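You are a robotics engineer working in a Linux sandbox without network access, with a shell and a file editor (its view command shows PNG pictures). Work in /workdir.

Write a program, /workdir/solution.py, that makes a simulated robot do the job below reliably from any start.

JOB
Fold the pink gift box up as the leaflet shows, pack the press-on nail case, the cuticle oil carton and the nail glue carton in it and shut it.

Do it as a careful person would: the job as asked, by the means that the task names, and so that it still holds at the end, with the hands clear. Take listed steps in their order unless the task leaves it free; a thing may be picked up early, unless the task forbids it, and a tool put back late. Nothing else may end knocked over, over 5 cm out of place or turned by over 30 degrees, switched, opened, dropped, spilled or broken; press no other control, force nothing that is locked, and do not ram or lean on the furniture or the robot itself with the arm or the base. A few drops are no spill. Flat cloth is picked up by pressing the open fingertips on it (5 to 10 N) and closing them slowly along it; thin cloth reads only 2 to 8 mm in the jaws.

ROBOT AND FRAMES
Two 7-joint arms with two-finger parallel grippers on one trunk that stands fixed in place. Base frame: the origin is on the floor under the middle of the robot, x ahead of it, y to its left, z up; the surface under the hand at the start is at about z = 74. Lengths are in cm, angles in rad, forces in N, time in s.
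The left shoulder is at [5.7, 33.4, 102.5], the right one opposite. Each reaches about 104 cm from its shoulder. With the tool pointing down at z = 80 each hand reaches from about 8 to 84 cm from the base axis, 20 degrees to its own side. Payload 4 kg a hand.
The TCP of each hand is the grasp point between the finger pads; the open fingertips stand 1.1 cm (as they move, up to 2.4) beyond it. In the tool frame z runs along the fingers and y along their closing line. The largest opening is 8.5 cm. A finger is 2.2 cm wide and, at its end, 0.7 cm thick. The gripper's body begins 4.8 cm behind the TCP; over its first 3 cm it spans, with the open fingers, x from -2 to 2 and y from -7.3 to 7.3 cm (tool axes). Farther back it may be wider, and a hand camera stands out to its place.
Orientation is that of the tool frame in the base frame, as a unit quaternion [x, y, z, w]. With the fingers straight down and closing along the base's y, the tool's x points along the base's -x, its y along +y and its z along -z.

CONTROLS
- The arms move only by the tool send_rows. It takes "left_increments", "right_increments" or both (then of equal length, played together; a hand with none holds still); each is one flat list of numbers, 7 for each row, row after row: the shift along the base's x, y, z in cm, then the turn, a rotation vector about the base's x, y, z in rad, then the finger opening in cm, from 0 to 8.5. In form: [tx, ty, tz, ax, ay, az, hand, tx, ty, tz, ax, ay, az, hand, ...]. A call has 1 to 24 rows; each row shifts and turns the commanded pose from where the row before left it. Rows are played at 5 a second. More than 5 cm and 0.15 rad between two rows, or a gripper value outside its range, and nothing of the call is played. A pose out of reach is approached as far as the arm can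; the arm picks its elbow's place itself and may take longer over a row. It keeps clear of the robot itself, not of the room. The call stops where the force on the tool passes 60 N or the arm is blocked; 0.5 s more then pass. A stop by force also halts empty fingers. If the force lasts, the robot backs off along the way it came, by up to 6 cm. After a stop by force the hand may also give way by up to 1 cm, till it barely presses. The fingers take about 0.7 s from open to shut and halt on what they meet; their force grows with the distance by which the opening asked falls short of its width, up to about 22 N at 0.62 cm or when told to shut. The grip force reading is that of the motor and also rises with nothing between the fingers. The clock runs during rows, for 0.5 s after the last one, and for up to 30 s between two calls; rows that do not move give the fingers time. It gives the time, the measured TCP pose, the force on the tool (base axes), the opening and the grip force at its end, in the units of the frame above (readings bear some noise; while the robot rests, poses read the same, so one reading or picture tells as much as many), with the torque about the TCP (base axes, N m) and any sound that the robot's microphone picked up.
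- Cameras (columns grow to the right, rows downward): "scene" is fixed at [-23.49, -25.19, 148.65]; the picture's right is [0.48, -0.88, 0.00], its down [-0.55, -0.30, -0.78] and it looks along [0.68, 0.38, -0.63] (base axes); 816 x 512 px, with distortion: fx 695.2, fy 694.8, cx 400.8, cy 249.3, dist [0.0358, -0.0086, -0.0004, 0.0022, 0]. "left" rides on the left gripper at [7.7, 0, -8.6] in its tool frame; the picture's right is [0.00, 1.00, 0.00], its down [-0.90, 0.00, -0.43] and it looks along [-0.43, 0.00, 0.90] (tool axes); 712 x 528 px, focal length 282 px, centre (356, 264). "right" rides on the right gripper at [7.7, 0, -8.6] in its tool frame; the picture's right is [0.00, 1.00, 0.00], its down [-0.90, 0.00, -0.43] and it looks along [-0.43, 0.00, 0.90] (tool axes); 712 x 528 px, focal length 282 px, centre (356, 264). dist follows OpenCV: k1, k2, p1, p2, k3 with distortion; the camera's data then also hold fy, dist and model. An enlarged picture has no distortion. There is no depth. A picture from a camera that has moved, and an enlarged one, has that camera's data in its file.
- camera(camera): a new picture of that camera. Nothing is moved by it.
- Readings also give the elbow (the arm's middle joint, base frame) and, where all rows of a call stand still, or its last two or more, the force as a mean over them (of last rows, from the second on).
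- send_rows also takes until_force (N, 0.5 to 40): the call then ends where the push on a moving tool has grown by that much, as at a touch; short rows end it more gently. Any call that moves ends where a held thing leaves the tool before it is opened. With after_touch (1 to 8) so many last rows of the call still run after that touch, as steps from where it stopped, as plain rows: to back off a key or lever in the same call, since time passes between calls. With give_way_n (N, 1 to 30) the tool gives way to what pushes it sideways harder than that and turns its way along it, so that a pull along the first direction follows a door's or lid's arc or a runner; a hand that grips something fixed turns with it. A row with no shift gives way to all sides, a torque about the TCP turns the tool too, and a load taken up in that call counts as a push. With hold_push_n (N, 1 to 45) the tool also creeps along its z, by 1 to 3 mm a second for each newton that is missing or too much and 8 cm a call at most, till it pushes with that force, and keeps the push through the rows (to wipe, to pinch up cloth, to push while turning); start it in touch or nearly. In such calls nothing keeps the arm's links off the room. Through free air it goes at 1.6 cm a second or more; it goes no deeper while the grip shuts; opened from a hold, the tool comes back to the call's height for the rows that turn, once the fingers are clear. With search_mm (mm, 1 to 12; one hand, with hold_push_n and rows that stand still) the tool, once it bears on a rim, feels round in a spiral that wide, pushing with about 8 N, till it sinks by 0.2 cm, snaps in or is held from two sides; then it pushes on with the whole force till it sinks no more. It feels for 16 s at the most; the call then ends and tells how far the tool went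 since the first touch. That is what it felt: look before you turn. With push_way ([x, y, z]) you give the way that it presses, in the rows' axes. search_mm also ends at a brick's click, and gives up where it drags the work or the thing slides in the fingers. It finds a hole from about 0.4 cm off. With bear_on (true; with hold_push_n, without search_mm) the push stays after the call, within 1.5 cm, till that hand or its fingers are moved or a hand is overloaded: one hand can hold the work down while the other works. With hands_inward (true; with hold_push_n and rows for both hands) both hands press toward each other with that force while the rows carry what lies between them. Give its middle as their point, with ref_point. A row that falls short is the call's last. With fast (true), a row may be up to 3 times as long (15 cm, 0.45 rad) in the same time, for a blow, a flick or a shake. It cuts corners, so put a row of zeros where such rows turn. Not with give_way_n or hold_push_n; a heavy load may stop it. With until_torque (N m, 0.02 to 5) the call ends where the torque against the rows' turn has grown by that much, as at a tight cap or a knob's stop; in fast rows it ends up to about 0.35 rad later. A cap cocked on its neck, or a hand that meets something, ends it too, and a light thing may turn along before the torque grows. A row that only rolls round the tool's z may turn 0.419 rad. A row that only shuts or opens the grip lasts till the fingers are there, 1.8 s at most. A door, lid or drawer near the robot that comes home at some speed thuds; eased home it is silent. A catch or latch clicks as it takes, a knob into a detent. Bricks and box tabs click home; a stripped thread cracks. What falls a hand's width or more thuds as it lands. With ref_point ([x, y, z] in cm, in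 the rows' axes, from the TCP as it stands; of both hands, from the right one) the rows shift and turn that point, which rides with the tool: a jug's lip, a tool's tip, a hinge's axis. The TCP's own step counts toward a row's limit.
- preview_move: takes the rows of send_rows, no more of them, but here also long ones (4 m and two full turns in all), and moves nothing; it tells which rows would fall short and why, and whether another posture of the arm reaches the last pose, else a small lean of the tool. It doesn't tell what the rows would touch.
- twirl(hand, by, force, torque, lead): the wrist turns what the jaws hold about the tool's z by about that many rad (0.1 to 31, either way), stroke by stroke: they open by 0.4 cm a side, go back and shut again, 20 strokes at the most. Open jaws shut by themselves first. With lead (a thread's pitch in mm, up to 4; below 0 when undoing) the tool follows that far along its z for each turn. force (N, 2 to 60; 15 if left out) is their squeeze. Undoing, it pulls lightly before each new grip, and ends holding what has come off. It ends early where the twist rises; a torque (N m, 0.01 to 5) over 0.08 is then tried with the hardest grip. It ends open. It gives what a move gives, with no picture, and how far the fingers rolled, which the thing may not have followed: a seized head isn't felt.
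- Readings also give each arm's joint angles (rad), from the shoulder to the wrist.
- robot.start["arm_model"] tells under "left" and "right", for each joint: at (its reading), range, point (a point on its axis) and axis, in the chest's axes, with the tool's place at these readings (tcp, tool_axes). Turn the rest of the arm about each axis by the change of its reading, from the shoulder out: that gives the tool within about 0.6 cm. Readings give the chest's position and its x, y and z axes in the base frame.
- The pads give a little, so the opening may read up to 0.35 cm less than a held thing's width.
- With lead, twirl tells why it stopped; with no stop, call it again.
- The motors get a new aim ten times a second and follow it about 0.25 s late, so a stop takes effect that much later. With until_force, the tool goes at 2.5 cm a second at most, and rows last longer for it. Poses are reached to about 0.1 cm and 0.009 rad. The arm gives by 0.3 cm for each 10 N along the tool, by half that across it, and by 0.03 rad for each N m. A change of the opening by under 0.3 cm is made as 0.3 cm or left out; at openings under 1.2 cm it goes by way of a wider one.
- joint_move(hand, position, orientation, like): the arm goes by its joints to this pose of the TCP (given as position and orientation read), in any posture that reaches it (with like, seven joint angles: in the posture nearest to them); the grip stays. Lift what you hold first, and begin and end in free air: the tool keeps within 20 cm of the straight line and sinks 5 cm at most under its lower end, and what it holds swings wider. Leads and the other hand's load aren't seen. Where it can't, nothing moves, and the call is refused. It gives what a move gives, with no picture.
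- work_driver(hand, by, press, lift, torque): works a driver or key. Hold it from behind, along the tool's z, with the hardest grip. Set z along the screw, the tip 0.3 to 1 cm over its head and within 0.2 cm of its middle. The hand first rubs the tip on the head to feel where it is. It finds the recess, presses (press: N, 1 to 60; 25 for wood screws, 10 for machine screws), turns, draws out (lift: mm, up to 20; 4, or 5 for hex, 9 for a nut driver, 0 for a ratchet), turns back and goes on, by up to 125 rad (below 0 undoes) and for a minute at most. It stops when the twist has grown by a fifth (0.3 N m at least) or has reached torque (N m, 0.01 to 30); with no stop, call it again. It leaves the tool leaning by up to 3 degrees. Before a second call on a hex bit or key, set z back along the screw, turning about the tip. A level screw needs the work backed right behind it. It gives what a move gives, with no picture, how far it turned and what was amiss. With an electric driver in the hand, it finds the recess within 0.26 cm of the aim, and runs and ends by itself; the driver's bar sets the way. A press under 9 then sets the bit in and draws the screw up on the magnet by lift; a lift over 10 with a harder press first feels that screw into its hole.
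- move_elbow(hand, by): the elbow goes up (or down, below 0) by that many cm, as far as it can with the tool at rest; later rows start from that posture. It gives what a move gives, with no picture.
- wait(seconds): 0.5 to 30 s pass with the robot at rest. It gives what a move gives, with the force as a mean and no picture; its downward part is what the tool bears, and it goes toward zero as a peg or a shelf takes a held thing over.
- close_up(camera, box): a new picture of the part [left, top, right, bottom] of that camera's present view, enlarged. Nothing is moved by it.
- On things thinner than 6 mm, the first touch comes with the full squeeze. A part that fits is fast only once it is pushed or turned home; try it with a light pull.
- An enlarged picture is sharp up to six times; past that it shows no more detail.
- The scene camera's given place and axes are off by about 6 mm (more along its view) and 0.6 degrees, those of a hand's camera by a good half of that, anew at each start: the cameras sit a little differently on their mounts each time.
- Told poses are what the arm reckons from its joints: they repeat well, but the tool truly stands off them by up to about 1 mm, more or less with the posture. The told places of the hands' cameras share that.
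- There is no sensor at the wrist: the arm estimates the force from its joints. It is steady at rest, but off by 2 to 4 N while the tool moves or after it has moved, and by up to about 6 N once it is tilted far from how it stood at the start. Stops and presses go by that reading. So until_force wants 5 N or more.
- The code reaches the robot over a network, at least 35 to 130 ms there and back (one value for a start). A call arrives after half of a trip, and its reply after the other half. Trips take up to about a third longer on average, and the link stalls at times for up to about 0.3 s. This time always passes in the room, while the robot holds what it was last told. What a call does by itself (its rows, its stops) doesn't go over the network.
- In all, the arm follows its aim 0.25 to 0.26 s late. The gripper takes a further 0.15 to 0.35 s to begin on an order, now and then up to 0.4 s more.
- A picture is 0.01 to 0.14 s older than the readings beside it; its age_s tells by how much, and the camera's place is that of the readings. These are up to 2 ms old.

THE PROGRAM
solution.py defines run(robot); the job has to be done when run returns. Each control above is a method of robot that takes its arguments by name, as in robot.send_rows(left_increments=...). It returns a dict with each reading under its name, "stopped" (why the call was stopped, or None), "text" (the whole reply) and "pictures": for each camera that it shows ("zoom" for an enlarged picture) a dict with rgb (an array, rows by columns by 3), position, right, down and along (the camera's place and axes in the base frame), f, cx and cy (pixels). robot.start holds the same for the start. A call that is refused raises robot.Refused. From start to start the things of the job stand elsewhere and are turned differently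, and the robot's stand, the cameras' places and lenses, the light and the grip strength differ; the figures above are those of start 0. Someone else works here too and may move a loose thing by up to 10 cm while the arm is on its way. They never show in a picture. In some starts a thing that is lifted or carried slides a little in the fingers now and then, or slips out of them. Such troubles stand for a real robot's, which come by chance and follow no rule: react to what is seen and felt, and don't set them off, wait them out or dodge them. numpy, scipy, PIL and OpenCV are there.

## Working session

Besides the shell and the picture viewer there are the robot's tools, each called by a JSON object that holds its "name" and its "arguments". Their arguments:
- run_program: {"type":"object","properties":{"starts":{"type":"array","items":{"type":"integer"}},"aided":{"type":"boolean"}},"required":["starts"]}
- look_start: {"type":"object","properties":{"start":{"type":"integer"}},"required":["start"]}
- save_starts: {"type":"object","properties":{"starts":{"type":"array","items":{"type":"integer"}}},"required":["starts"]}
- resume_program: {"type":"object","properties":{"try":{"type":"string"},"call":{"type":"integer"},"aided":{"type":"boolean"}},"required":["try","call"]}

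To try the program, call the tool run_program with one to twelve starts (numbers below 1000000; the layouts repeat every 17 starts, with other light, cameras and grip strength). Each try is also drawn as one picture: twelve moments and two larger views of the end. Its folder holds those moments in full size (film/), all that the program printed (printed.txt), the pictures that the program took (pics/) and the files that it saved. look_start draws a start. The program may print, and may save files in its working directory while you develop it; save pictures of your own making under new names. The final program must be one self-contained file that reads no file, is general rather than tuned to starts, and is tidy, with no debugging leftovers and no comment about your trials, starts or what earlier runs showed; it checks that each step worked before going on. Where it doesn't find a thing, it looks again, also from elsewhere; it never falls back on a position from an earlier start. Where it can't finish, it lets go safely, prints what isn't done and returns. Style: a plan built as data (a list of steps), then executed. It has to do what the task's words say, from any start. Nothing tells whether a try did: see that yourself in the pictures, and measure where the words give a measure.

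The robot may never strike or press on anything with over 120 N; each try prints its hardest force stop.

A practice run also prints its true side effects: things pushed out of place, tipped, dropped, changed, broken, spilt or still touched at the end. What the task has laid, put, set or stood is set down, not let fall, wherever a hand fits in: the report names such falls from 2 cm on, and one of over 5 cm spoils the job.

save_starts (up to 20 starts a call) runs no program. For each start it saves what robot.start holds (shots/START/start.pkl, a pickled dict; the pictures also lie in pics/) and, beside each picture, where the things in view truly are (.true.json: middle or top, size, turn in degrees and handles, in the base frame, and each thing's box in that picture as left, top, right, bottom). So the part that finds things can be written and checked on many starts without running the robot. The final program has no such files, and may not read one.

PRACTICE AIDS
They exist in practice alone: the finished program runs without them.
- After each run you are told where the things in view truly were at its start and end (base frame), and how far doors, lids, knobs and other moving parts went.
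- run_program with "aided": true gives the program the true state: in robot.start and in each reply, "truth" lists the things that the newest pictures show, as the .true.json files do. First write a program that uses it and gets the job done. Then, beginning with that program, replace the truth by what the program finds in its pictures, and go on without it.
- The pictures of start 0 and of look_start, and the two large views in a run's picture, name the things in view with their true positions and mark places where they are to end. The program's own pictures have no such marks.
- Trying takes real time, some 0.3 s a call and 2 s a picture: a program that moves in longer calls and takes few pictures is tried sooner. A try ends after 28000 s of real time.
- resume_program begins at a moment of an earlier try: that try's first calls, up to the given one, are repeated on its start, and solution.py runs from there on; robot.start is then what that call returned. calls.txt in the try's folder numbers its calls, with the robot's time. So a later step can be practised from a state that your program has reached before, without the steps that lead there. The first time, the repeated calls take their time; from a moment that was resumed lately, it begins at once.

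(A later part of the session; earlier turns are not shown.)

```bash
cd /workdir; cat src/i_pack.py src/j_shut.py src/k_plan.py
```

```text
# ---------------------------------------------------------------- packing

Thing = namedtuple("Thing", "name length width height slot hue levels pink")
BOARD = 0.8
SLOT_Y = 0.3
MISFIT = 1.8
THINGS = [
    Thing("press-on nail case", 8.8, 4.8, 1.7, -3.9, "darkness", np.arange(0.4, 0.76, 0.04), 0.1),
    Thing("cuticle oil carton", 8.4, 2.2, 2.0, 1.0, "yellowness", (0.15, 0.22), 0),
    Thing("nail glue carton", 7.0, 2.8, 1.7, 4.9, "greenness", (0.15, 0.22), 0),
]


def spot(view, thing, bottom):
    """The frame of a thing that lies at this height, with y along its length, and how far its size is off."""
    best = None, math.inf
    for level in thing.levels:
        mask = cv2.morphologyEx(np.uint8(view.seen & (getattr(view, thing.hue) > level)), cv2.MORPH_CLOSE, disc(2))
        for contour in cv2.findContours(mask, cv2.RETR_LIST, cv2.CHAIN_APPROX_SIMPLE)[0]:
            hull = cv2.convexHull(contour)[:, 0]
            if cv2.contourArea(hull) < 150 or view.pink[cv2.fillConvexPoly(0 * mask, hull, 1) > 0].mean() < thing.pink:
                continue
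            area, shared = cv2.intersectConvexConvex(
                *(np.float32(view.on_plane(hull, bottom + height)[:, :2]) for height in (0, thing.height)))
            if area > 0:
                (x, y), (across, along), yaw = cv2.minAreaRect(shared)
                misfit = abs(max(across, along) - thing.length) + abs(min(across, along) - thing.width)
                misfit += 2 * (1 - area / (across * along))
                if misfit < best[1] and 15 < x < 75 and abs(y) < 48:
                    best = Frame(x, y, yaw + 90 * (across > along)), misfit
    return best


def in_box(job, thing):
    """The frame of a thing that the lookouts last showed in the box, or None."""
    frame, misfit = min((spot(view, thing, CARD) for view in job.views), key=lambda found: found[1])
    if misfit < MISFIT and np.all(np.abs(job.box.frame.from_base(frame.to_base((0, 0, 0)))[:2]) < (8, 6)):
        return frame
    return None


def find(job, thing):
    """Looks over the table from one place after another till the thing is seen."""
    for x, y in (42, -16), (42, -28), (42, -5), (52, -14), (32, -14):
        job.arms.station(RIGHT, BASE.pose((x, y, 24), facing(90, 8, -90)))
        frame, misfit = spot(job.view(RIGHT), thing, BOARD)
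        if misfit < MISFIT:
            return frame
    raise Trouble(f"the {thing.name} is not to be seen")


def pick(job, thing):
    """Takes a thing across its width. Returns how far below the TCP its bottom then is."""
    arms, frame = job.arms, in_box(job, thing) or find(job, thing)

    def at(height, opening, back=0.0):
        ahead = frame.child(0, 0, wrap(frame.yaw + 75, 180) - 75 - frame.yaw)
        return ahead.pose((0, -back, height), facing(90), thing.width)._replace(opening=opening)

    wide = thing.width + 1.5
    for _ in range(3):
        arms.swing(RIGHT, at(13, wide, 1.5))
        before, (frame, misfit) = frame, spot(job.view(RIGHT), thing, BOARD)
        if misfit > MISFIT:
            raise Trouble(f"the {thing.name} has moved")
        if math.dist(before[:2], frame[:2]) < 1.5:
            break
    arms.move(RIGHT, [at(7, wide), at(5.5, wide)])
    arms.feel(RIGHT, at(-1, wide), step=0.4)
    support = BASE.tip(arms.measured(RIGHT))[2]
    if support > BOARD + 0.5:
        raise Trouble(f"the fingers do not get round the {thing.name}")
    arms.move(RIGHT, [at(support + 0.55, wide)])
    arms.shift(RIGHT, opening=thing.width - 0.45, still=4)
    if not arms.holds(RIGHT):
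        raise Trouble(f"the {thing.name} is not between the fingers")
    return overhang(thing.width) + 0.55


def pack(job, thing):
    """Carries a thing low over the table and the side wall and sets it down in the box."""
    arms, depth = job.arms, pick(job, thing)

    def at(x, bottom, y=0.0):
        point = job.box.frame.to_base((x, SLOT_Y + y, bottom + depth))
        return Pose(point, spin(job.box.frame.yaw) @ facing(90), arms.aim[RIGHT].opening)

    def carry(path):
        arms.move(RIGHT, path, step=2.5)
        if not arms.holds(RIGHT):
            raise Trouble(f"the {thing.name} has slipped from the fingers")

    x, y, _ = job.box.frame.from_base(arms.aim[RIGHT].point)
    height = 3.7 if x > 14 else 5.3
    carry([arms.aim[RIGHT]._replace(point=np.r_[arms.aim[RIGHT].point[:2], TABLE + height + depth])])
    if x > 8:
        carry([at(14, height)])
        job.confirm(LEFT)
        carry([at(12.5, 5.3)])
    for y in 0, -1.1, 1.1:
        carry([at(thing.slot, 5.3, y)])
        arms.feel(RIGHT, at(thing.slot, -0.5, y), step=0.4)
        if BASE.tip(arms.measured(RIGHT))[2] < 3.2:
            arms.shift(RIGHT, (0, 0, 0.1), opening=thing.width + 0.45, still=3)
            return
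        arms.rise(RIGHT, 5.8)
    raise Trouble(f"the {thing.name} does not go into the box")


def is_packed(job, thing):
    frame = in_box(job, thing)
    if frame is None:
        return False
    corners = job.box.frame.from_base(frame.to_base(
        [(x * thing.width / 2, y * thing.length / 2, 0) for x in (-1, 1) for y in (-1, 1)]))
    return np.all(np.abs(corners[:, :2] - (thing.slot, SLOT_Y)) < (thing.width / 2 + 1, 5.6))


# ---------------------------------------------------------------- shutting

def on_lid(wall, lid, along, off=CARD / 2):
    """The y and z of a point on the lid's outer face, with the back wall and the lid at these angles."""
    def way(angle):
        return heading(angle)[:2]

    return np.array([6.15, 0.15]) + 4.29 * way(wall) + along * way(wall + lid) + off * way(wall + lid - 90)


def on_flap(lid, flap):
    """The y and z of a point on the flap's outer face, with the back wall upright."""
    return on_lid(90, lid, 11.28, 0) + 2.4 * heading(90 + lid + flap)[:2] + CARD / 2 * heading(lid + flap)[:2]


def tuck_flap(job):
    """One hand swings the lid over from behind while the other steers the flap in behind the front wall."""
    arms = job.arms
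    job.hold(job.box.frame, TRAY_HOLDER, height=4.3, force=25)
    frame, wall, lid = job.box.frame, job.box.angles["back wall"], job.box.angles.get("lid", 0)

    def behind(y, z, lean=27, edge=-1):
        return frame.pose((-1.2, y, z), about((0, 1, 0), -20) @ pitched(facing(90), -lean), edge=edge)

    def upon(lid, along):
        return behind(*on_lid(90, lid, along, 0), edge=1)

    def before(y, z, lean=12, aside=18):
        return frame.pose((1.2, y, z), about((0, 1, 0), aside) @ pitched(facing(90), lean), edge=1)

    if wall + lid < 80:
        path = [behind(*on_lid(wall - 5, lid, 11.28) + (1, up), 0) for up in (8, -1)]
        path += [behind(*on_lid(tilt, max(lid, bend), 11.28) + (0.05, -1), 0)
                 for tilt, bend in ((60, 10), (75, 12), (88, 14)) if tilt > wall]
    else:
        path = [behind(*on_lid(wall, lid, 6, 2.5) + (2, up)) for up in (8, 0)]
        path += [behind(*on_lid(tilt, lid, 6)) for tilt in np.linspace(wall, 90, 4)]
    job.come(LEFT, path[0])
    arms.move(LEFT, path[1:2])
    arms.move(LEFT, path[2:] + [behind(*on_lid(90, bend, along, 0), lean) for bend, along, lean in (
        (22, 7, 10), (32, 4, 20), (45, 2.6, 27)) if bend > lid] + [upon(63, 0.3)], step=1)
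    arms.bear(LEFT, 20)
    job.holder = LEFT
    arms.move(RIGHT, [before(-5.8, 4.9, 25, 0), before(-9.5, 5.3, 25, 0), before(-9, 11.5), before(*on_flap(63, 0))])
    arms.move(RIGHT, [before(*on_flap(63, flap) - (0, down)) for flap, down in (
        (25, 0), (50, 0.3), (70, 0.9), (85, 1.25), (104, 1.25))], step=0.4)
    arms.move(RIGHT, [before(-4.8, 5.1)], step=0.3)
    arms.bear(RIGHT, 20)
    arms.move(LEFT, [upon(*stage) for stage in ((65, 1), (68, 4.5), (78, 4.5), (88, 4.5))], step=0.4, still=2)
    arms.move(RIGHT, [before(-5.2, 5.4), before(-7, 5.6), before(-8, 10)])
    arms.move(LEFT, [upon(lid, 4.5) for lid in (100, 60)], step=0.3)


def press_lid(job):
    """Presses the lid down between the walls."""
    def at(height):
        return job.box.frame.pose((0, -2.5, height), facing(90))

    job.come(RIGHT, at(11))
    job.arms.move(RIGHT, [at(4.3)], step=0.6)
    job.arms.bear(RIGHT, 20)
    job.arms.move(RIGHT, [at(7)], step=0.5)


def is_shut(job):
    """Looks at the box from the side to see whether the lid lies level with the walls."""
    job.arms.move(RIGHT, [job.box.frame.pose((19, 0, 11), facing(180, 38, 0))])
    views = [job.view(RIGHT)]
    job.retire(RIGHT)
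    gaps = np.arange(0, 30, 2)
    costs = [mismatch(job.box.folded({"back wall": 88, "lid": 92 - gap}), views) for gap in gaps]
    return gaps[np.argmin(costs)] < 6


# ---------------------------------------------------------------- the plan

Crease = namedtuple("Crease", "least usual")
Step = namedtuple("Step", "name action arguments creases base check", defaults=((), {}, "floor", None))
ATTEMPTS = 5


def plan(job):
    """The steps of the leaflet, beginning with the side wall that has more room."""
    frame = upright(job.box.frame)
    hand = min(NAMES, key=lambda hand: job.room.awkwardness(frame, side_stances(hand))[0])
    first = hand if frame is job.box.frame else -hand

    def side(side, ears):
        return {f"{NAMES[side]} side": Crease(84, 88), f"{NAMES[side]} front ear": ears, f"{NAMES[side]} back ear": ears}

    return [
        Step(f"raising the {NAMES[first]} side", fold_side, (first,), side(first, Crease(-90, -30))),
        Step("making room for the tray", slide, (first, TRAY_STANCES), check=has_room),
        Step(f"raising the {NAMES[-first]} side", fold_side, (-first,), side(-first, Crease(-90, -30))),
        Step("folding in the left ears", fold_ears, (LEFT,), side(LEFT, Crease(65, 85))),
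        Step("folding in the right ears", fold_ears, (RIGHT,), side(RIGHT, Crease(65, 85))),
        Step("raising the front wall", raise_front_wall, (), {"front wall": Crease(28, 42), "wall top": Crease(8, 35)}),
        Step("locking the front wall", lock_front_wall, (),
             {"front wall": Crease(83, 89), "wall top": Crease(0, 93), "inner wall": Crease(0, 87)}, check=tabs_are_home),
        Step("making room for the lid", slide, (RIGHT, LID_STANCES), check=has_room),
        Step("creasing the back wall", crease_back_wall, (), {"back wall": Crease(34, 44)}, "back wall"),
        Step("folding the left wing", fold_wing, (LEFT,), {"left wing": Crease(86, 93)}, "back wall"),
        Step("folding the flap", fold_flap, (), {"flap": Crease(44, 55)}, "back wall"),
        Step("folding the right wing", fold_wing, (RIGHT,), {"right wing": Crease(86, 93)}, "back wall"),
        Step("setting the tray down", set_tray_down, (), {"back wall": Crease(25, 44)}),
        *(Step(f"packing the {thing.name}", pack, (thing,), check=is_packed) for thing in THINGS),
        Step("tucking the flap in", tuck_flap, (), {"back wall": Crease(78, 88), "lid": Crease(68, 88), "flap": Crease(0, 88)}),
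        Step("pressing the lid home", press_lid, check=is_shut),
    ]


def worked(job, step, slack):
    """Looks at the box and tells whether the step is done, its creases allowed to fall short by slack."""
    usual = {name: crease.usual for name, crease in step.creases.items()}
    job.look(job.box.folded(usual)._replace(base=step.base), list(usual))
    folded = all(job.box.angles[name] >= crease.least - slack for name, crease in step.creases.items())
    return folded and job.box.base == step.base and (not step.check or step.check(job, *step.arguments))


def carry_out(job, step):
    """Does a step, again and again if need be, till it is seen to be done."""
    for attempt in range(ATTEMPTS):
        with job.tolerating(step.name):
            step.action(job, *step.arguments)
        job.withdraw()
        if worked(job, step, attempt):
            return
        print(f"{step.name}: not done yet")
    raise Trouble(f"{step.name} did not work")


def run(robot):
    job = Job(robot)
    steps = None
    try:
        job.survey()
        steps = plan(job)
        while steps:
            carry_out(job, steps[0])
            del steps[0]
        print("The box is folded, packed and shut.")
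    except (Trouble, robot.Refused) as trouble:
        with job.tolerating("letting go"):
            job.withdraw()
        print(f"Giving up: {trouble}.")
        print("Not done:", ", ".join(step.name for step in steps) if steps else "the whole job")
```

```bash
cd /workdir; cat src/c_model.py src/d_sight.py src/e_room.py src/f_stances.py
```

```text
# ---------------------------------------------------------------- the box and the things

Panel = namedtuple("Panel", "parent hinge out outline")


def blank():
    """The panels of the flat box: what each hangs on, where, which way it lies, and its outline."""
    def whole(half):
        return half + [(-x, y) for x, y in reversed(half)]

    panels = {
        "floor": Panel(None, (0, 0), 0, whole([(8.15, -6.15), (8.15, 6.15)])),
        "front wall": Panel("floor", (0, -6.15), -90, whole([(8.2, -10.46), (8.2, -6.15)])),
        "wall top": Panel("front wall", (0, -10.46), -90, whole([(7.8, -11.15), (7.8, -10.46)])),
        "inner wall": Panel("wall top", (0, -11.15), -90, whole(
            [(2.5, -15.22), (3.1, -15.52), (5.8, -15.52), (6.4, -15.22), (7.55, -15.22), (7.8, -11.15)])),
        "back wall": Panel("floor", (0, 6.15), 90, whole([(8.2, 6.15), (8.2, 10.44)])),
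        "lid": Panel("back wall", (0, 10.44), 90, whole([(7.7, 10.44), (7.7, 21.72)])),
        "flap": Panel("lid", (0, 21.72), 90, whole([(7.2, 21.72), (6.05, 25.2)])),
    }
    for side, name in NAMES.items():
        def mirrored(outline):
            return [(side * x, y) for x, y in outline[::side]]

        wall, out = f"{name} side", outward(side)
        panels[wall] = Panel("floor", (side * 8.15, 0), out,
                             mirrored([(8.15, -5.8), (12.42, -5.8), (12.42, 5.8), (8.15, 5.8)]))
        panels[f"{name} front ear"] = Panel(wall, (0, -5.8), -90, mirrored(
            [(8.45, -5.8), (8.45, -11.38), (11.2, -11.38), (12.22, -9.35), (12.22, -5.8)]))
        panels[f"{name} back ear"] = Panel(wall, (0, 5.8), 90, mirrored(
            [(8.45, 5.8), (12.22, 5.8), (12.22, 8.8), (11.2, 10.8), (8.45, 10.8)]))
        panels[f"{name} wing"] = Panel("lid", (side * 7.7, 0), out, mirrored(
            [(7.7, 11.0), (8.9, 11.55), (9.8, 12.5), (11.2, 14.9), (11.2, 19.7), (7.7, 21.1)]))
    return panels


PANELS = blank()


class Box(namedtuple("Box", "frame angles base")):
    """Where the box is, how far its creases are folded and which panel lies on the table."""

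    def folded(self, angles):
        return self._replace(angles={**self.angles, **angles})

    def placings(self):
        """For each panel, the turn and the shift that take it from the flat blank to the base frame."""
        placed = {}
        for name, panel in PANELS.items():
            turn, shift = placed.get(panel.parent, (np.eye(3), np.zeros(3)))
            hinge = np.array([*panel.hinge, CARD / 2])
            fold = about(heading(panel.out - 90), self.angles.get(name, 0))
            placed[name] = turn @ fold, turn @ (hinge - fold @ hinge) + shift
        turn, shift = placed[self.base]
        turn = spin(self.frame.yaw) @ turn.T
        origin = self.frame.to_base((0, 0, 0)) - turn @ shift
        return {name: (turn @ own, turn @ offset + origin) for name, (own, offset) in placed.items()}

    def faces(self, eye):
        """The corners of each panel's face that looks toward the eye, counter-clockwise as seen from there."""
        faces = []
        for name, (turn, shift) in self.placings().items():
            inside = (eye - shift) @ turn[:, 2] > CARD / 2
            outline = PANELS[name].outline[::1 if inside else -1]
            faces.append(np.c_[outline, np.full(len(outline), CARD * inside)] @ turn.T + shift)
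        return faces


# ---------------------------------------------------------------- seeing

class Camera:
    """How a hand's camera sits off its told place: a shift and a turn in its own axes."""

    def __init__(self):
        self.error = np.zeros(6)


class View:
    """A picture from a hand's camera, with the robot's own parts masked out."""

    def __init__(self, camera, picture, arms, hand):
        self.camera = camera
        self.told = np.array(picture["position"]), np.array([picture[axis] for axis in ("right", "down", "along")]).T
        self.focal, self.centre = picture["f"], np.array([picture["cx"], picture["cy"]]) - 0.5
        rgb = cv2.GaussianBlur(picture["rgb"].astype(np.float32), (0, 0), 0.8)
        self.seen = self.unhidden(rgb.shape[:2], arms, hand)
        pixels = rgb[self.seen]
        self.rgb = rgb / np.median(pixels[pixels[:, 1] >= np.percentile(pixels[:, 1], 75)], axis=0)
        red, green, blue = np.moveaxis(self.rgb + 0.04, 2, 0)
        self.redness = (red - green) / (red + green)
        self.yellowness = (green - blue) / (green + blue)
        self.greenness = -self.redness
        self.darkness = (1 - self.rgb.max(axis=2)) * (self.redness > -0.15) * (self.redness < 0.12)
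        self.pink = self.seen & (self.redness > 0.055) & (self.yellowness < 0.1)

    def unhidden(self, shape, arms, hand):
        hidden = np.zeros(shape, np.uint8)
        half = 11 * arms.aim[hand].opening
        own = [(half + 36, 25), (half + 50, 85), (half + 90, 88), (356, 260), (356, 270)]
        own += [(-column, row) for column, row in reversed(own)]
        cv2.fillPoly(hidden, [np.int32(own + self.centre)], 1)
        point, axes, _ = arms.measured(-hand)
        chain = [(*(point + axes @ place), radius) for place, radius in (
            ((0, 0, 1.5), 2.2), ((0, 0, -2), 4), ((0, 0, -7), 7.5), ((7, 0, -10), 4.5), ((3, 0, -15), 7), ((0, 0, -31), 6.5))]
        chain = np.array(chain + [(*arms.read(-hand, "elbow"), 7)])
        balls = np.vstack([np.linspace(a, b, 8) for a, b in zip(chain, chain[1:])])
        for ball in balls:
            depth = (ball[:3] - self.eye) @ self.axes[:, 2]
            if depth > ball[3]:
                hull = self.project(ball[:3] + ball[3] * BALL)
                cv2.fillConvexPoly(hidden, cv2.convexHull(np.int32(hull)), 1)
        return hidden == 0

    @property
    def eye(self):
        return self.told[0] + self.told[1] @ self.camera.error[:3]

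    @property
    def axes(self):
        return self.told[1] @ Rotation.from_rotvec(self.camera.error[3:], degrees=True).as_matrix()

    def project(self, points):
        local = (points - self.eye) @ self.axes
        return np.clip(self.centre + self.focal * local[..., :2] / np.maximum(local[..., 2:], 0.5), -5000, 5000)

    def on_plane(self, pixels, height):
        """Where the rays through these pixels meet the plane at that height over the table."""
        rays = np.c_[(pixels - self.centre) / self.focal, np.ones(len(pixels))] @ self.axes.T
        return self.eye + rays * (TABLE + height - self.eye[2]) / np.minimum(rays[:, 2:], -0.05)

    def outlines(self, shape):
        faces = shape.faces(self.eye)
        return np.split(self.project(np.vstack(faces)), np.cumsum([len(face) for face in faces[:-1]]))

    def silhouette(self, shape):
        mask = np.zeros(self.seen.shape, np.uint8)
        for outline in self.outlines(shape):
            cv2.fillPoly(mask, [np.int32(outline * 16)], 1, shift=4)
        return mask


BALL = np.array([cos(up) * heading(way) + (0, 0, sin(up)) for way in range(0, 360, 30) for up in range(-75, 76, 30)])


def sample(image, pixels):
    pixels = pixels.astype(np.float32)
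    return cv2.remap(image.astype(np.float32), pixels[..., 0], pixels[..., 1], cv2.INTER_LINEAR)


def rim(view, box, reach):
    """Pairs points of the box's silhouette with the nearby end of the pink.

    Returns the weights that mix the faces' corners into those points, the pixels found,
    the silhouette's normals there and how many points were looked for."""
    outlines = view.outlines(box)
    corners = np.vstack(outlines)
    mix, normals, first = [], [], 0
    for outline in outlines:
        for start in range(first, first + len(outline)):
            end = first + (start + 1 - first) % len(outline)
            along = corners[end] - corners[start]
            length = np.linalg.norm(along)
            for share in np.arange(3, min(length, 700) - 2, 4) / max(length, 1):
                weights = np.zeros(len(corners))
                weights[[start, end]] = 1 - share, share
                mix.append(weights)
                normals.append((-along[1] / length, along[0] / length))
        first += len(outline)
    mix, normals = np.array(mix), np.array(normals)
    steps = np.arange(-reach - 3, reach + 3.1, 0.5)
    lines = (mix @ corners)[:, None] + steps[:, None] * normals[:, None]
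    clear = sample(view.silhouette(box), lines)[:, steps > 1.4].max(axis=1) < 0.5
    keep = clear & (sample(view.seen, lines).min(axis=1) > 0.9)
    if not keep.any():
        return mix[keep], normals[keep], normals[keep], 0
    mix, normals = mix[keep], normals[keep]
    profile = sample(view.rgb[..., 0] - view.rgb[..., 1], lines[keep])
    fall = profile[:, :-6] - profile[:, 6:]
    best = 3 + np.argmax(fall[:, 3:-3], axis=1)
    window = best[:, None] + np.arange(-3, 4)
    weight = np.maximum(np.take_along_axis(fall, window, 1), 1e-6) ** 2
    offset = (weight * steps[window + 3]).sum(axis=1) / weight.sum(axis=1)
    found = mix @ corners + offset[:, None] * normals
    inner, outer = (sample(view.redness, (found + way * normals)[:, None])[:, 0] for way in (-2.5, 2.5))
    good = (inner > 0.06) & (outer < 0.5 * inner)
    return mix[good], found[good], normals[good], len(good)


def fit(box, views, creases=(), cameras=(), reaches=(14, 7, 3, 3)):
    """Fits the box's place, these creases and these cameras' errors to the rim of the pink.

    Returns the box and the share of its rim that agrees with the pictures."""
    def varied(values):
        for index, camera in enumerate(cameras):
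            camera.error = values[3 + len(creases):][6 * index:6 * index + 6]
        return box._replace(frame=Frame(*values[:3])).folded(dict(zip(creases, values[3:])))

    def misses(values):
        shape = varied(values)
        return np.concatenate([((mix @ np.vstack(view.outlines(shape)) - found) * normals).sum(axis=1)
                               for view, (mix, found, normals, _) in zip(views, pairs)])

    values = np.r_[box.frame, [box.angles[name] for name in creases], *(camera.error for camera in cameras)]
    prior = np.r_[values[:3 + len(creases)], np.zeros(6 * len(cameras))]
    spread = np.r_[[3, 3, 10], [8] * len(creases), [0.15] * 6 * len(cameras)]
    for reach in reaches:
        pairs = [rim(view, varied(values), reach) for view in views]
        values = least_squares(lambda v: np.r_[misses(v), (v - prior) / spread], values,
                               loss="cauchy", f_scale=reach / 4, max_nfev=12, diff_step=1e-4).x
    return varied(values), np.sum(np.abs(misses(values)) < 2) / max(40, sum(pair[3] for pair in pairs))


def refit(box, views, creases=()):
    """The better of a fit that keeps near the box as given and one that looks farther."""
    near, far = fit(box, views, creases, reaches=(4, 3)), fit(box, views, creases)
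    return near if near[1] > far[1] + 0.02 else far


def largest(mask):
    """The pixels of the largest patch of a mask."""
    count, labels, stats, _ = cv2.connectedComponentsWithStats(mask.astype(np.uint8))
    return np.argwhere(labels == 1 + np.argmax(stats[1:, 4]))[:, ::-1] if count > 1 else np.empty((0, 2))


def settle(cost, place, tries):
    """The place (x, y, yaw) near this one at which the cost is least."""
    simplex = place + np.vstack([np.zeros(3), np.diag([2, 2, 8])])
    return minimize(cost, place, method="Nelder-Mead", options={"initial_simplex": simplex, "maxfev": tries}).x


def mismatch(box, views):
    """How many pixels are either pink or in the box's silhouette, but not both."""
    return sum(np.count_nonzero((view.silhouette(box) > 0) & view.seen ^ view.pink) for view in views)


def scan(box, views, creases):
    """The box with each of these creases at the rough angle that covers the pink best."""
    for name in 2 * list(creases):
        now = box.angles[name]
        box = min((box.folded({name: angle}) for angle in (now, *range(-30, 121, 10))),
                  key=lambda other: mismatch(other, views) + abs(other.angles[name] - now))
    return box


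def search(box, views):
    """The place at which the box, folded as it is, covers the pink best."""
    def cost(place):
        return mismatch(box._replace(frame=Frame(*place)), views)

    view, patch = max(((view, largest(view.pink)) for view in views), key=lambda pair: len(pair[1]))
    if len(patch) < 500:
        return box
    middle = view.on_plane(patch, 1).mean(axis=0)
    offset = box.frame.from_base(np.vstack(box.faces(view.eye))).mean(axis=0)
    starts = np.array([[*(middle - spin(yaw) @ offset)[:2], yaw] for yaw in range(-180, 180, 15)])
    results = [settle(cost, min(sector, key=cost), 50) for sector in np.split(starts, 6)]
    frame = Frame(*settle(cost, min(results, key=cost), 60))
    return box._replace(frame=frame) if math.dist(frame[:2], box.frame[:2]) < 30 else box


# ---------------------------------------------------------------- finding room on the table

Stance = namedtuple("Stance", "hand x y camera lean toward", defaults=(0, 0))


def disc(radius):
    return cv2.getStructuringElement(cv2.MORPH_ELLIPSE, (2 * radius + 1,) * 2)


def without_specks(mask, area):
    _, labels, stats, _ = cv2.connectedComponentsWithStats(np.uint8(mask))
    return (mask > 0) & (stats[labels, cv2.CC_STAT_AREA] > area)


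def carried(places, points):
    """The base frame's x and y of these points of the box frame, for each place (x, y, yaw) of the box."""
    x, y, yaw = np.atleast_2d(places).T[..., None]
    across, along = np.atleast_2d(points).T[:2]
    return x + across * cos(yaw) - along * sin(yaw), y + across * sin(yaw) + along * cos(yaw)


def excess(amount):
    return (np.maximum(amount, 0) ** 2).sum(axis=1)


def footprint(box):
    """Points of the box frame on the edges of the box as it stands."""
    faces = [box.frame.from_base(face) for face in box.faces(box.frame.to_base((0, 0, 100)))]
    points = np.vstack([np.linspace(face, np.roll(face, 1, axis=0), 12).reshape(-1, 3) for face in faces])
    return points[np.unique(np.rint(points[:, :2] / 1.5), axis=0, return_index=True)[1]]


class Room:
    """A map of the table: how far each place is from other things, from tall ones and from the near edge."""

    CORNER, CELL, SIZE = np.array([0.0, -60.0]), 0.5, (200, 280)

    def __init__(self, views, box):
        grid = np.moveaxis(np.indices(self.SIZE), 0, 2) * self.CELL + self.CORNER
        cells = BASE.to_base(np.dstack([grid, np.zeros(self.SIZE)]))
        seen, edges, drawings = (np.zeros(self.SIZE, bool) for _ in range(3))
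        for view in views:
            others = cv2.erode(np.uint8(view.seen), disc(3)) > cv2.dilate(view.silhouette(box), disc(5))
            slope = np.hypot(*np.gradient(cv2.GaussianBlur(np.log(view.rgb[..., 1] + 0.1), (0, 0), 1)))
            pixels = view.project(cells)
            seen |= sample(view.seen, pixels) > 0.5
            edges |= sample(others & (slope > 0.02), pixels) > 0.5
            drawings |= sample(others & view.pink, pixels) > 0.5
        ahead = grid[:, 0, 0]
        lines = cv2.dilate(np.uint8(edges), disc(1))[:, 60:200].mean(axis=1) > 0.7
        self.near_edge = ahead[lines & (ahead < box.frame.x - 5)].max(initial=15)
        tall = without_specks(cv2.dilate(np.uint8(drawings), disc(4)), 1200)
        tall = np.maximum.accumulate(tall, axis=0)
        taken = tall | without_specks(edges, 12) | ~seen & (ahead > box.frame.x)[:, None]
        self.from_tall = self.distances(tall)
        self.from_any = self.distances(taken & (ahead > self.near_edge + 0.5)[:, None])

    def distances(self, taken):
        inside, outside = (cv2.distanceTransform(np.uint8(mask), cv2.DIST_L2, 5) for mask in (taken, ~taken))
        return self.CELL * (outside - inside)

    def at(self, distances, x, y):
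        row, column = (np.clip(np.rint((along - corner) / self.CELL), 0, size - 1).astype(int)
                       for along, corner, size in zip((x, y), self.CORNER, self.SIZE))
        return distances[row, column]

    def awkwardness(self, places, stances):
        """For each place of the box, how badly the hands lack room or reach for these stances."""
        places = np.atleast_2d(places)
        cost = np.zeros(len(places))
        for hand, x, y, camera, lean, toward in stances:
            axes = facing(camera, lean, toward)
            tip, body, neck, joint = ((x, y, 0) + axes @ part for part in ((0, 0, 0), (2.2, 0, -13), (0, 0, -26), (0, 0, -33)))
            spot = carried(places, tip)
            cost += 4 * excess(1.8 - self.at(self.from_any, *spot)) + 4 * excess(self.near_edge + 1.5 - spot[0])
            cost += excess(9.5 - self.at(self.from_tall, *carried(places, body)))
            cost += excess(6 - self.at(self.from_tall, *carried(places, neck)))
            way, distance = bearing(hand, *carried(places, joint))
            cost += excess(distance - 68) + excess(28 - distance)
            cost += excess((np.abs(wrap(places[:, 2:] + camera - way)) - 135) / 6)
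        return cost

    def best_place(self, box, stances):
        """The place for the box that suits these stances; its own place if that does well enough."""
        places = np.mgrid[30:55, -5:31, -115:-59:5].reshape(3, -1).T
        places = np.vstack([box.frame, places])
        x, y = carried(places, footprint(box))
        cost = self.awkwardness(places, stances) + excess(0.5 - self.at(self.from_any, x, y))
        cost += excess((places[:, 2:] + 85) / 15) + excess(-(places[:, 2:] + 85) / 15) + excess((38 - places[:, :1]) / 4)
        cost[1:] += 1.5 + 0.05 * np.linalg.norm(places[1:, :2] - box.frame[:2], axis=1)
        return Frame(*places[np.argmin(cost)].astype(float))

    def route(self, box, goal):
        """Places along which the box slides to the goal: straight, or turning at a place where there is room."""
        start, goal = np.array(box.frame), np.array(goal)
        goal[2] = start[2] + wrap(goal[2] - start[2])
        routes = [np.linspace(start, goal, 30)]
        for x, y in np.mgrid[26:56:1.5, -8:32:1.5].reshape(2, -1).T:
            corners = start, (x, y, start[2]), (x, y, goal[2]), goal
            routes.append(np.vstack([np.linspace(a, b, count) for a, b, count in zip(corners, corners[1:], (8, 14, 8))]))
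        routes = np.array(routes)
        x, y = carried(routes.reshape(-1, 3), footprint(box))
        cost = (excess(0.5 - self.at(self.from_any, x, y)) + excess(self.near_edge - 8 - x)).reshape(-1, 30).mean(axis=1)
        cost += 0.02 * np.linalg.norm(np.diff(routes[..., :2], axis=1), axis=2).sum(axis=1)
        cost[1:] += 0.1
        return [Frame(*place) for place in routes[np.argmin(cost)]]


def holding(hand, y=0.0, x=3.3):
    return Stance(hand, x * hand, y, outward(hand), 25, outward(hand))


def side_stances(hand):
    """A hand at the edge of the side wall next to it, and the other one holding the flat box down."""
    return [Stance(hand, 14.4 * hand, 0, outward(-hand)), Stance(-hand, -3 * hand, 0, 90, 21, outward(-hand))]


FRONT_HOLDER = Stance(LEFT, -1.2, 2.8, 180, 28, 152)
TRAY_STANCES = [
    side_stances(LEFT)[0], side_stances(RIGHT)[0], holding(LEFT), holding(RIGHT),
    *(Stance(hand, 11.5 * hand, y, outward(-hand), 12, outward(hand)) for hand in NAMES for y in (-9.5, 9.5)),
    Stance(RIGHT, 0.5, -17.2, 90), Stance(RIGHT, 4.5, -13, 180, 25, -45), Stance(LEFT, -4.3, -5, 180, 18, 180), FRONT_HOLDER,
]
TRAY_HOLDER = Stance(RIGHT, 1, -6.4, 90, 25, -90)
FLAP_HOLDER = Stance(RIGHT, 0.5, 13.5, 0, 25, -20)
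LID_STANCES = [
    *(Stance(hand, 13.2 * hand, 17.3, outward(-hand)) for hand in NAMES), holding(LEFT, 17.3), holding(RIGHT, 17.3),
    Stance(LEFT, 0, -8.4, 90), Stance(LEFT, 0, 27.2, 90), FLAP_HOLDER,
    Stance(RIGHT, 10.5, 3, 90, 18, 90), Stance(RIGHT, 8.2, 0.5, 90, 26, -90), Stance(RIGHT, -4, 0, 90), TRAY_HOLDER,
]
```

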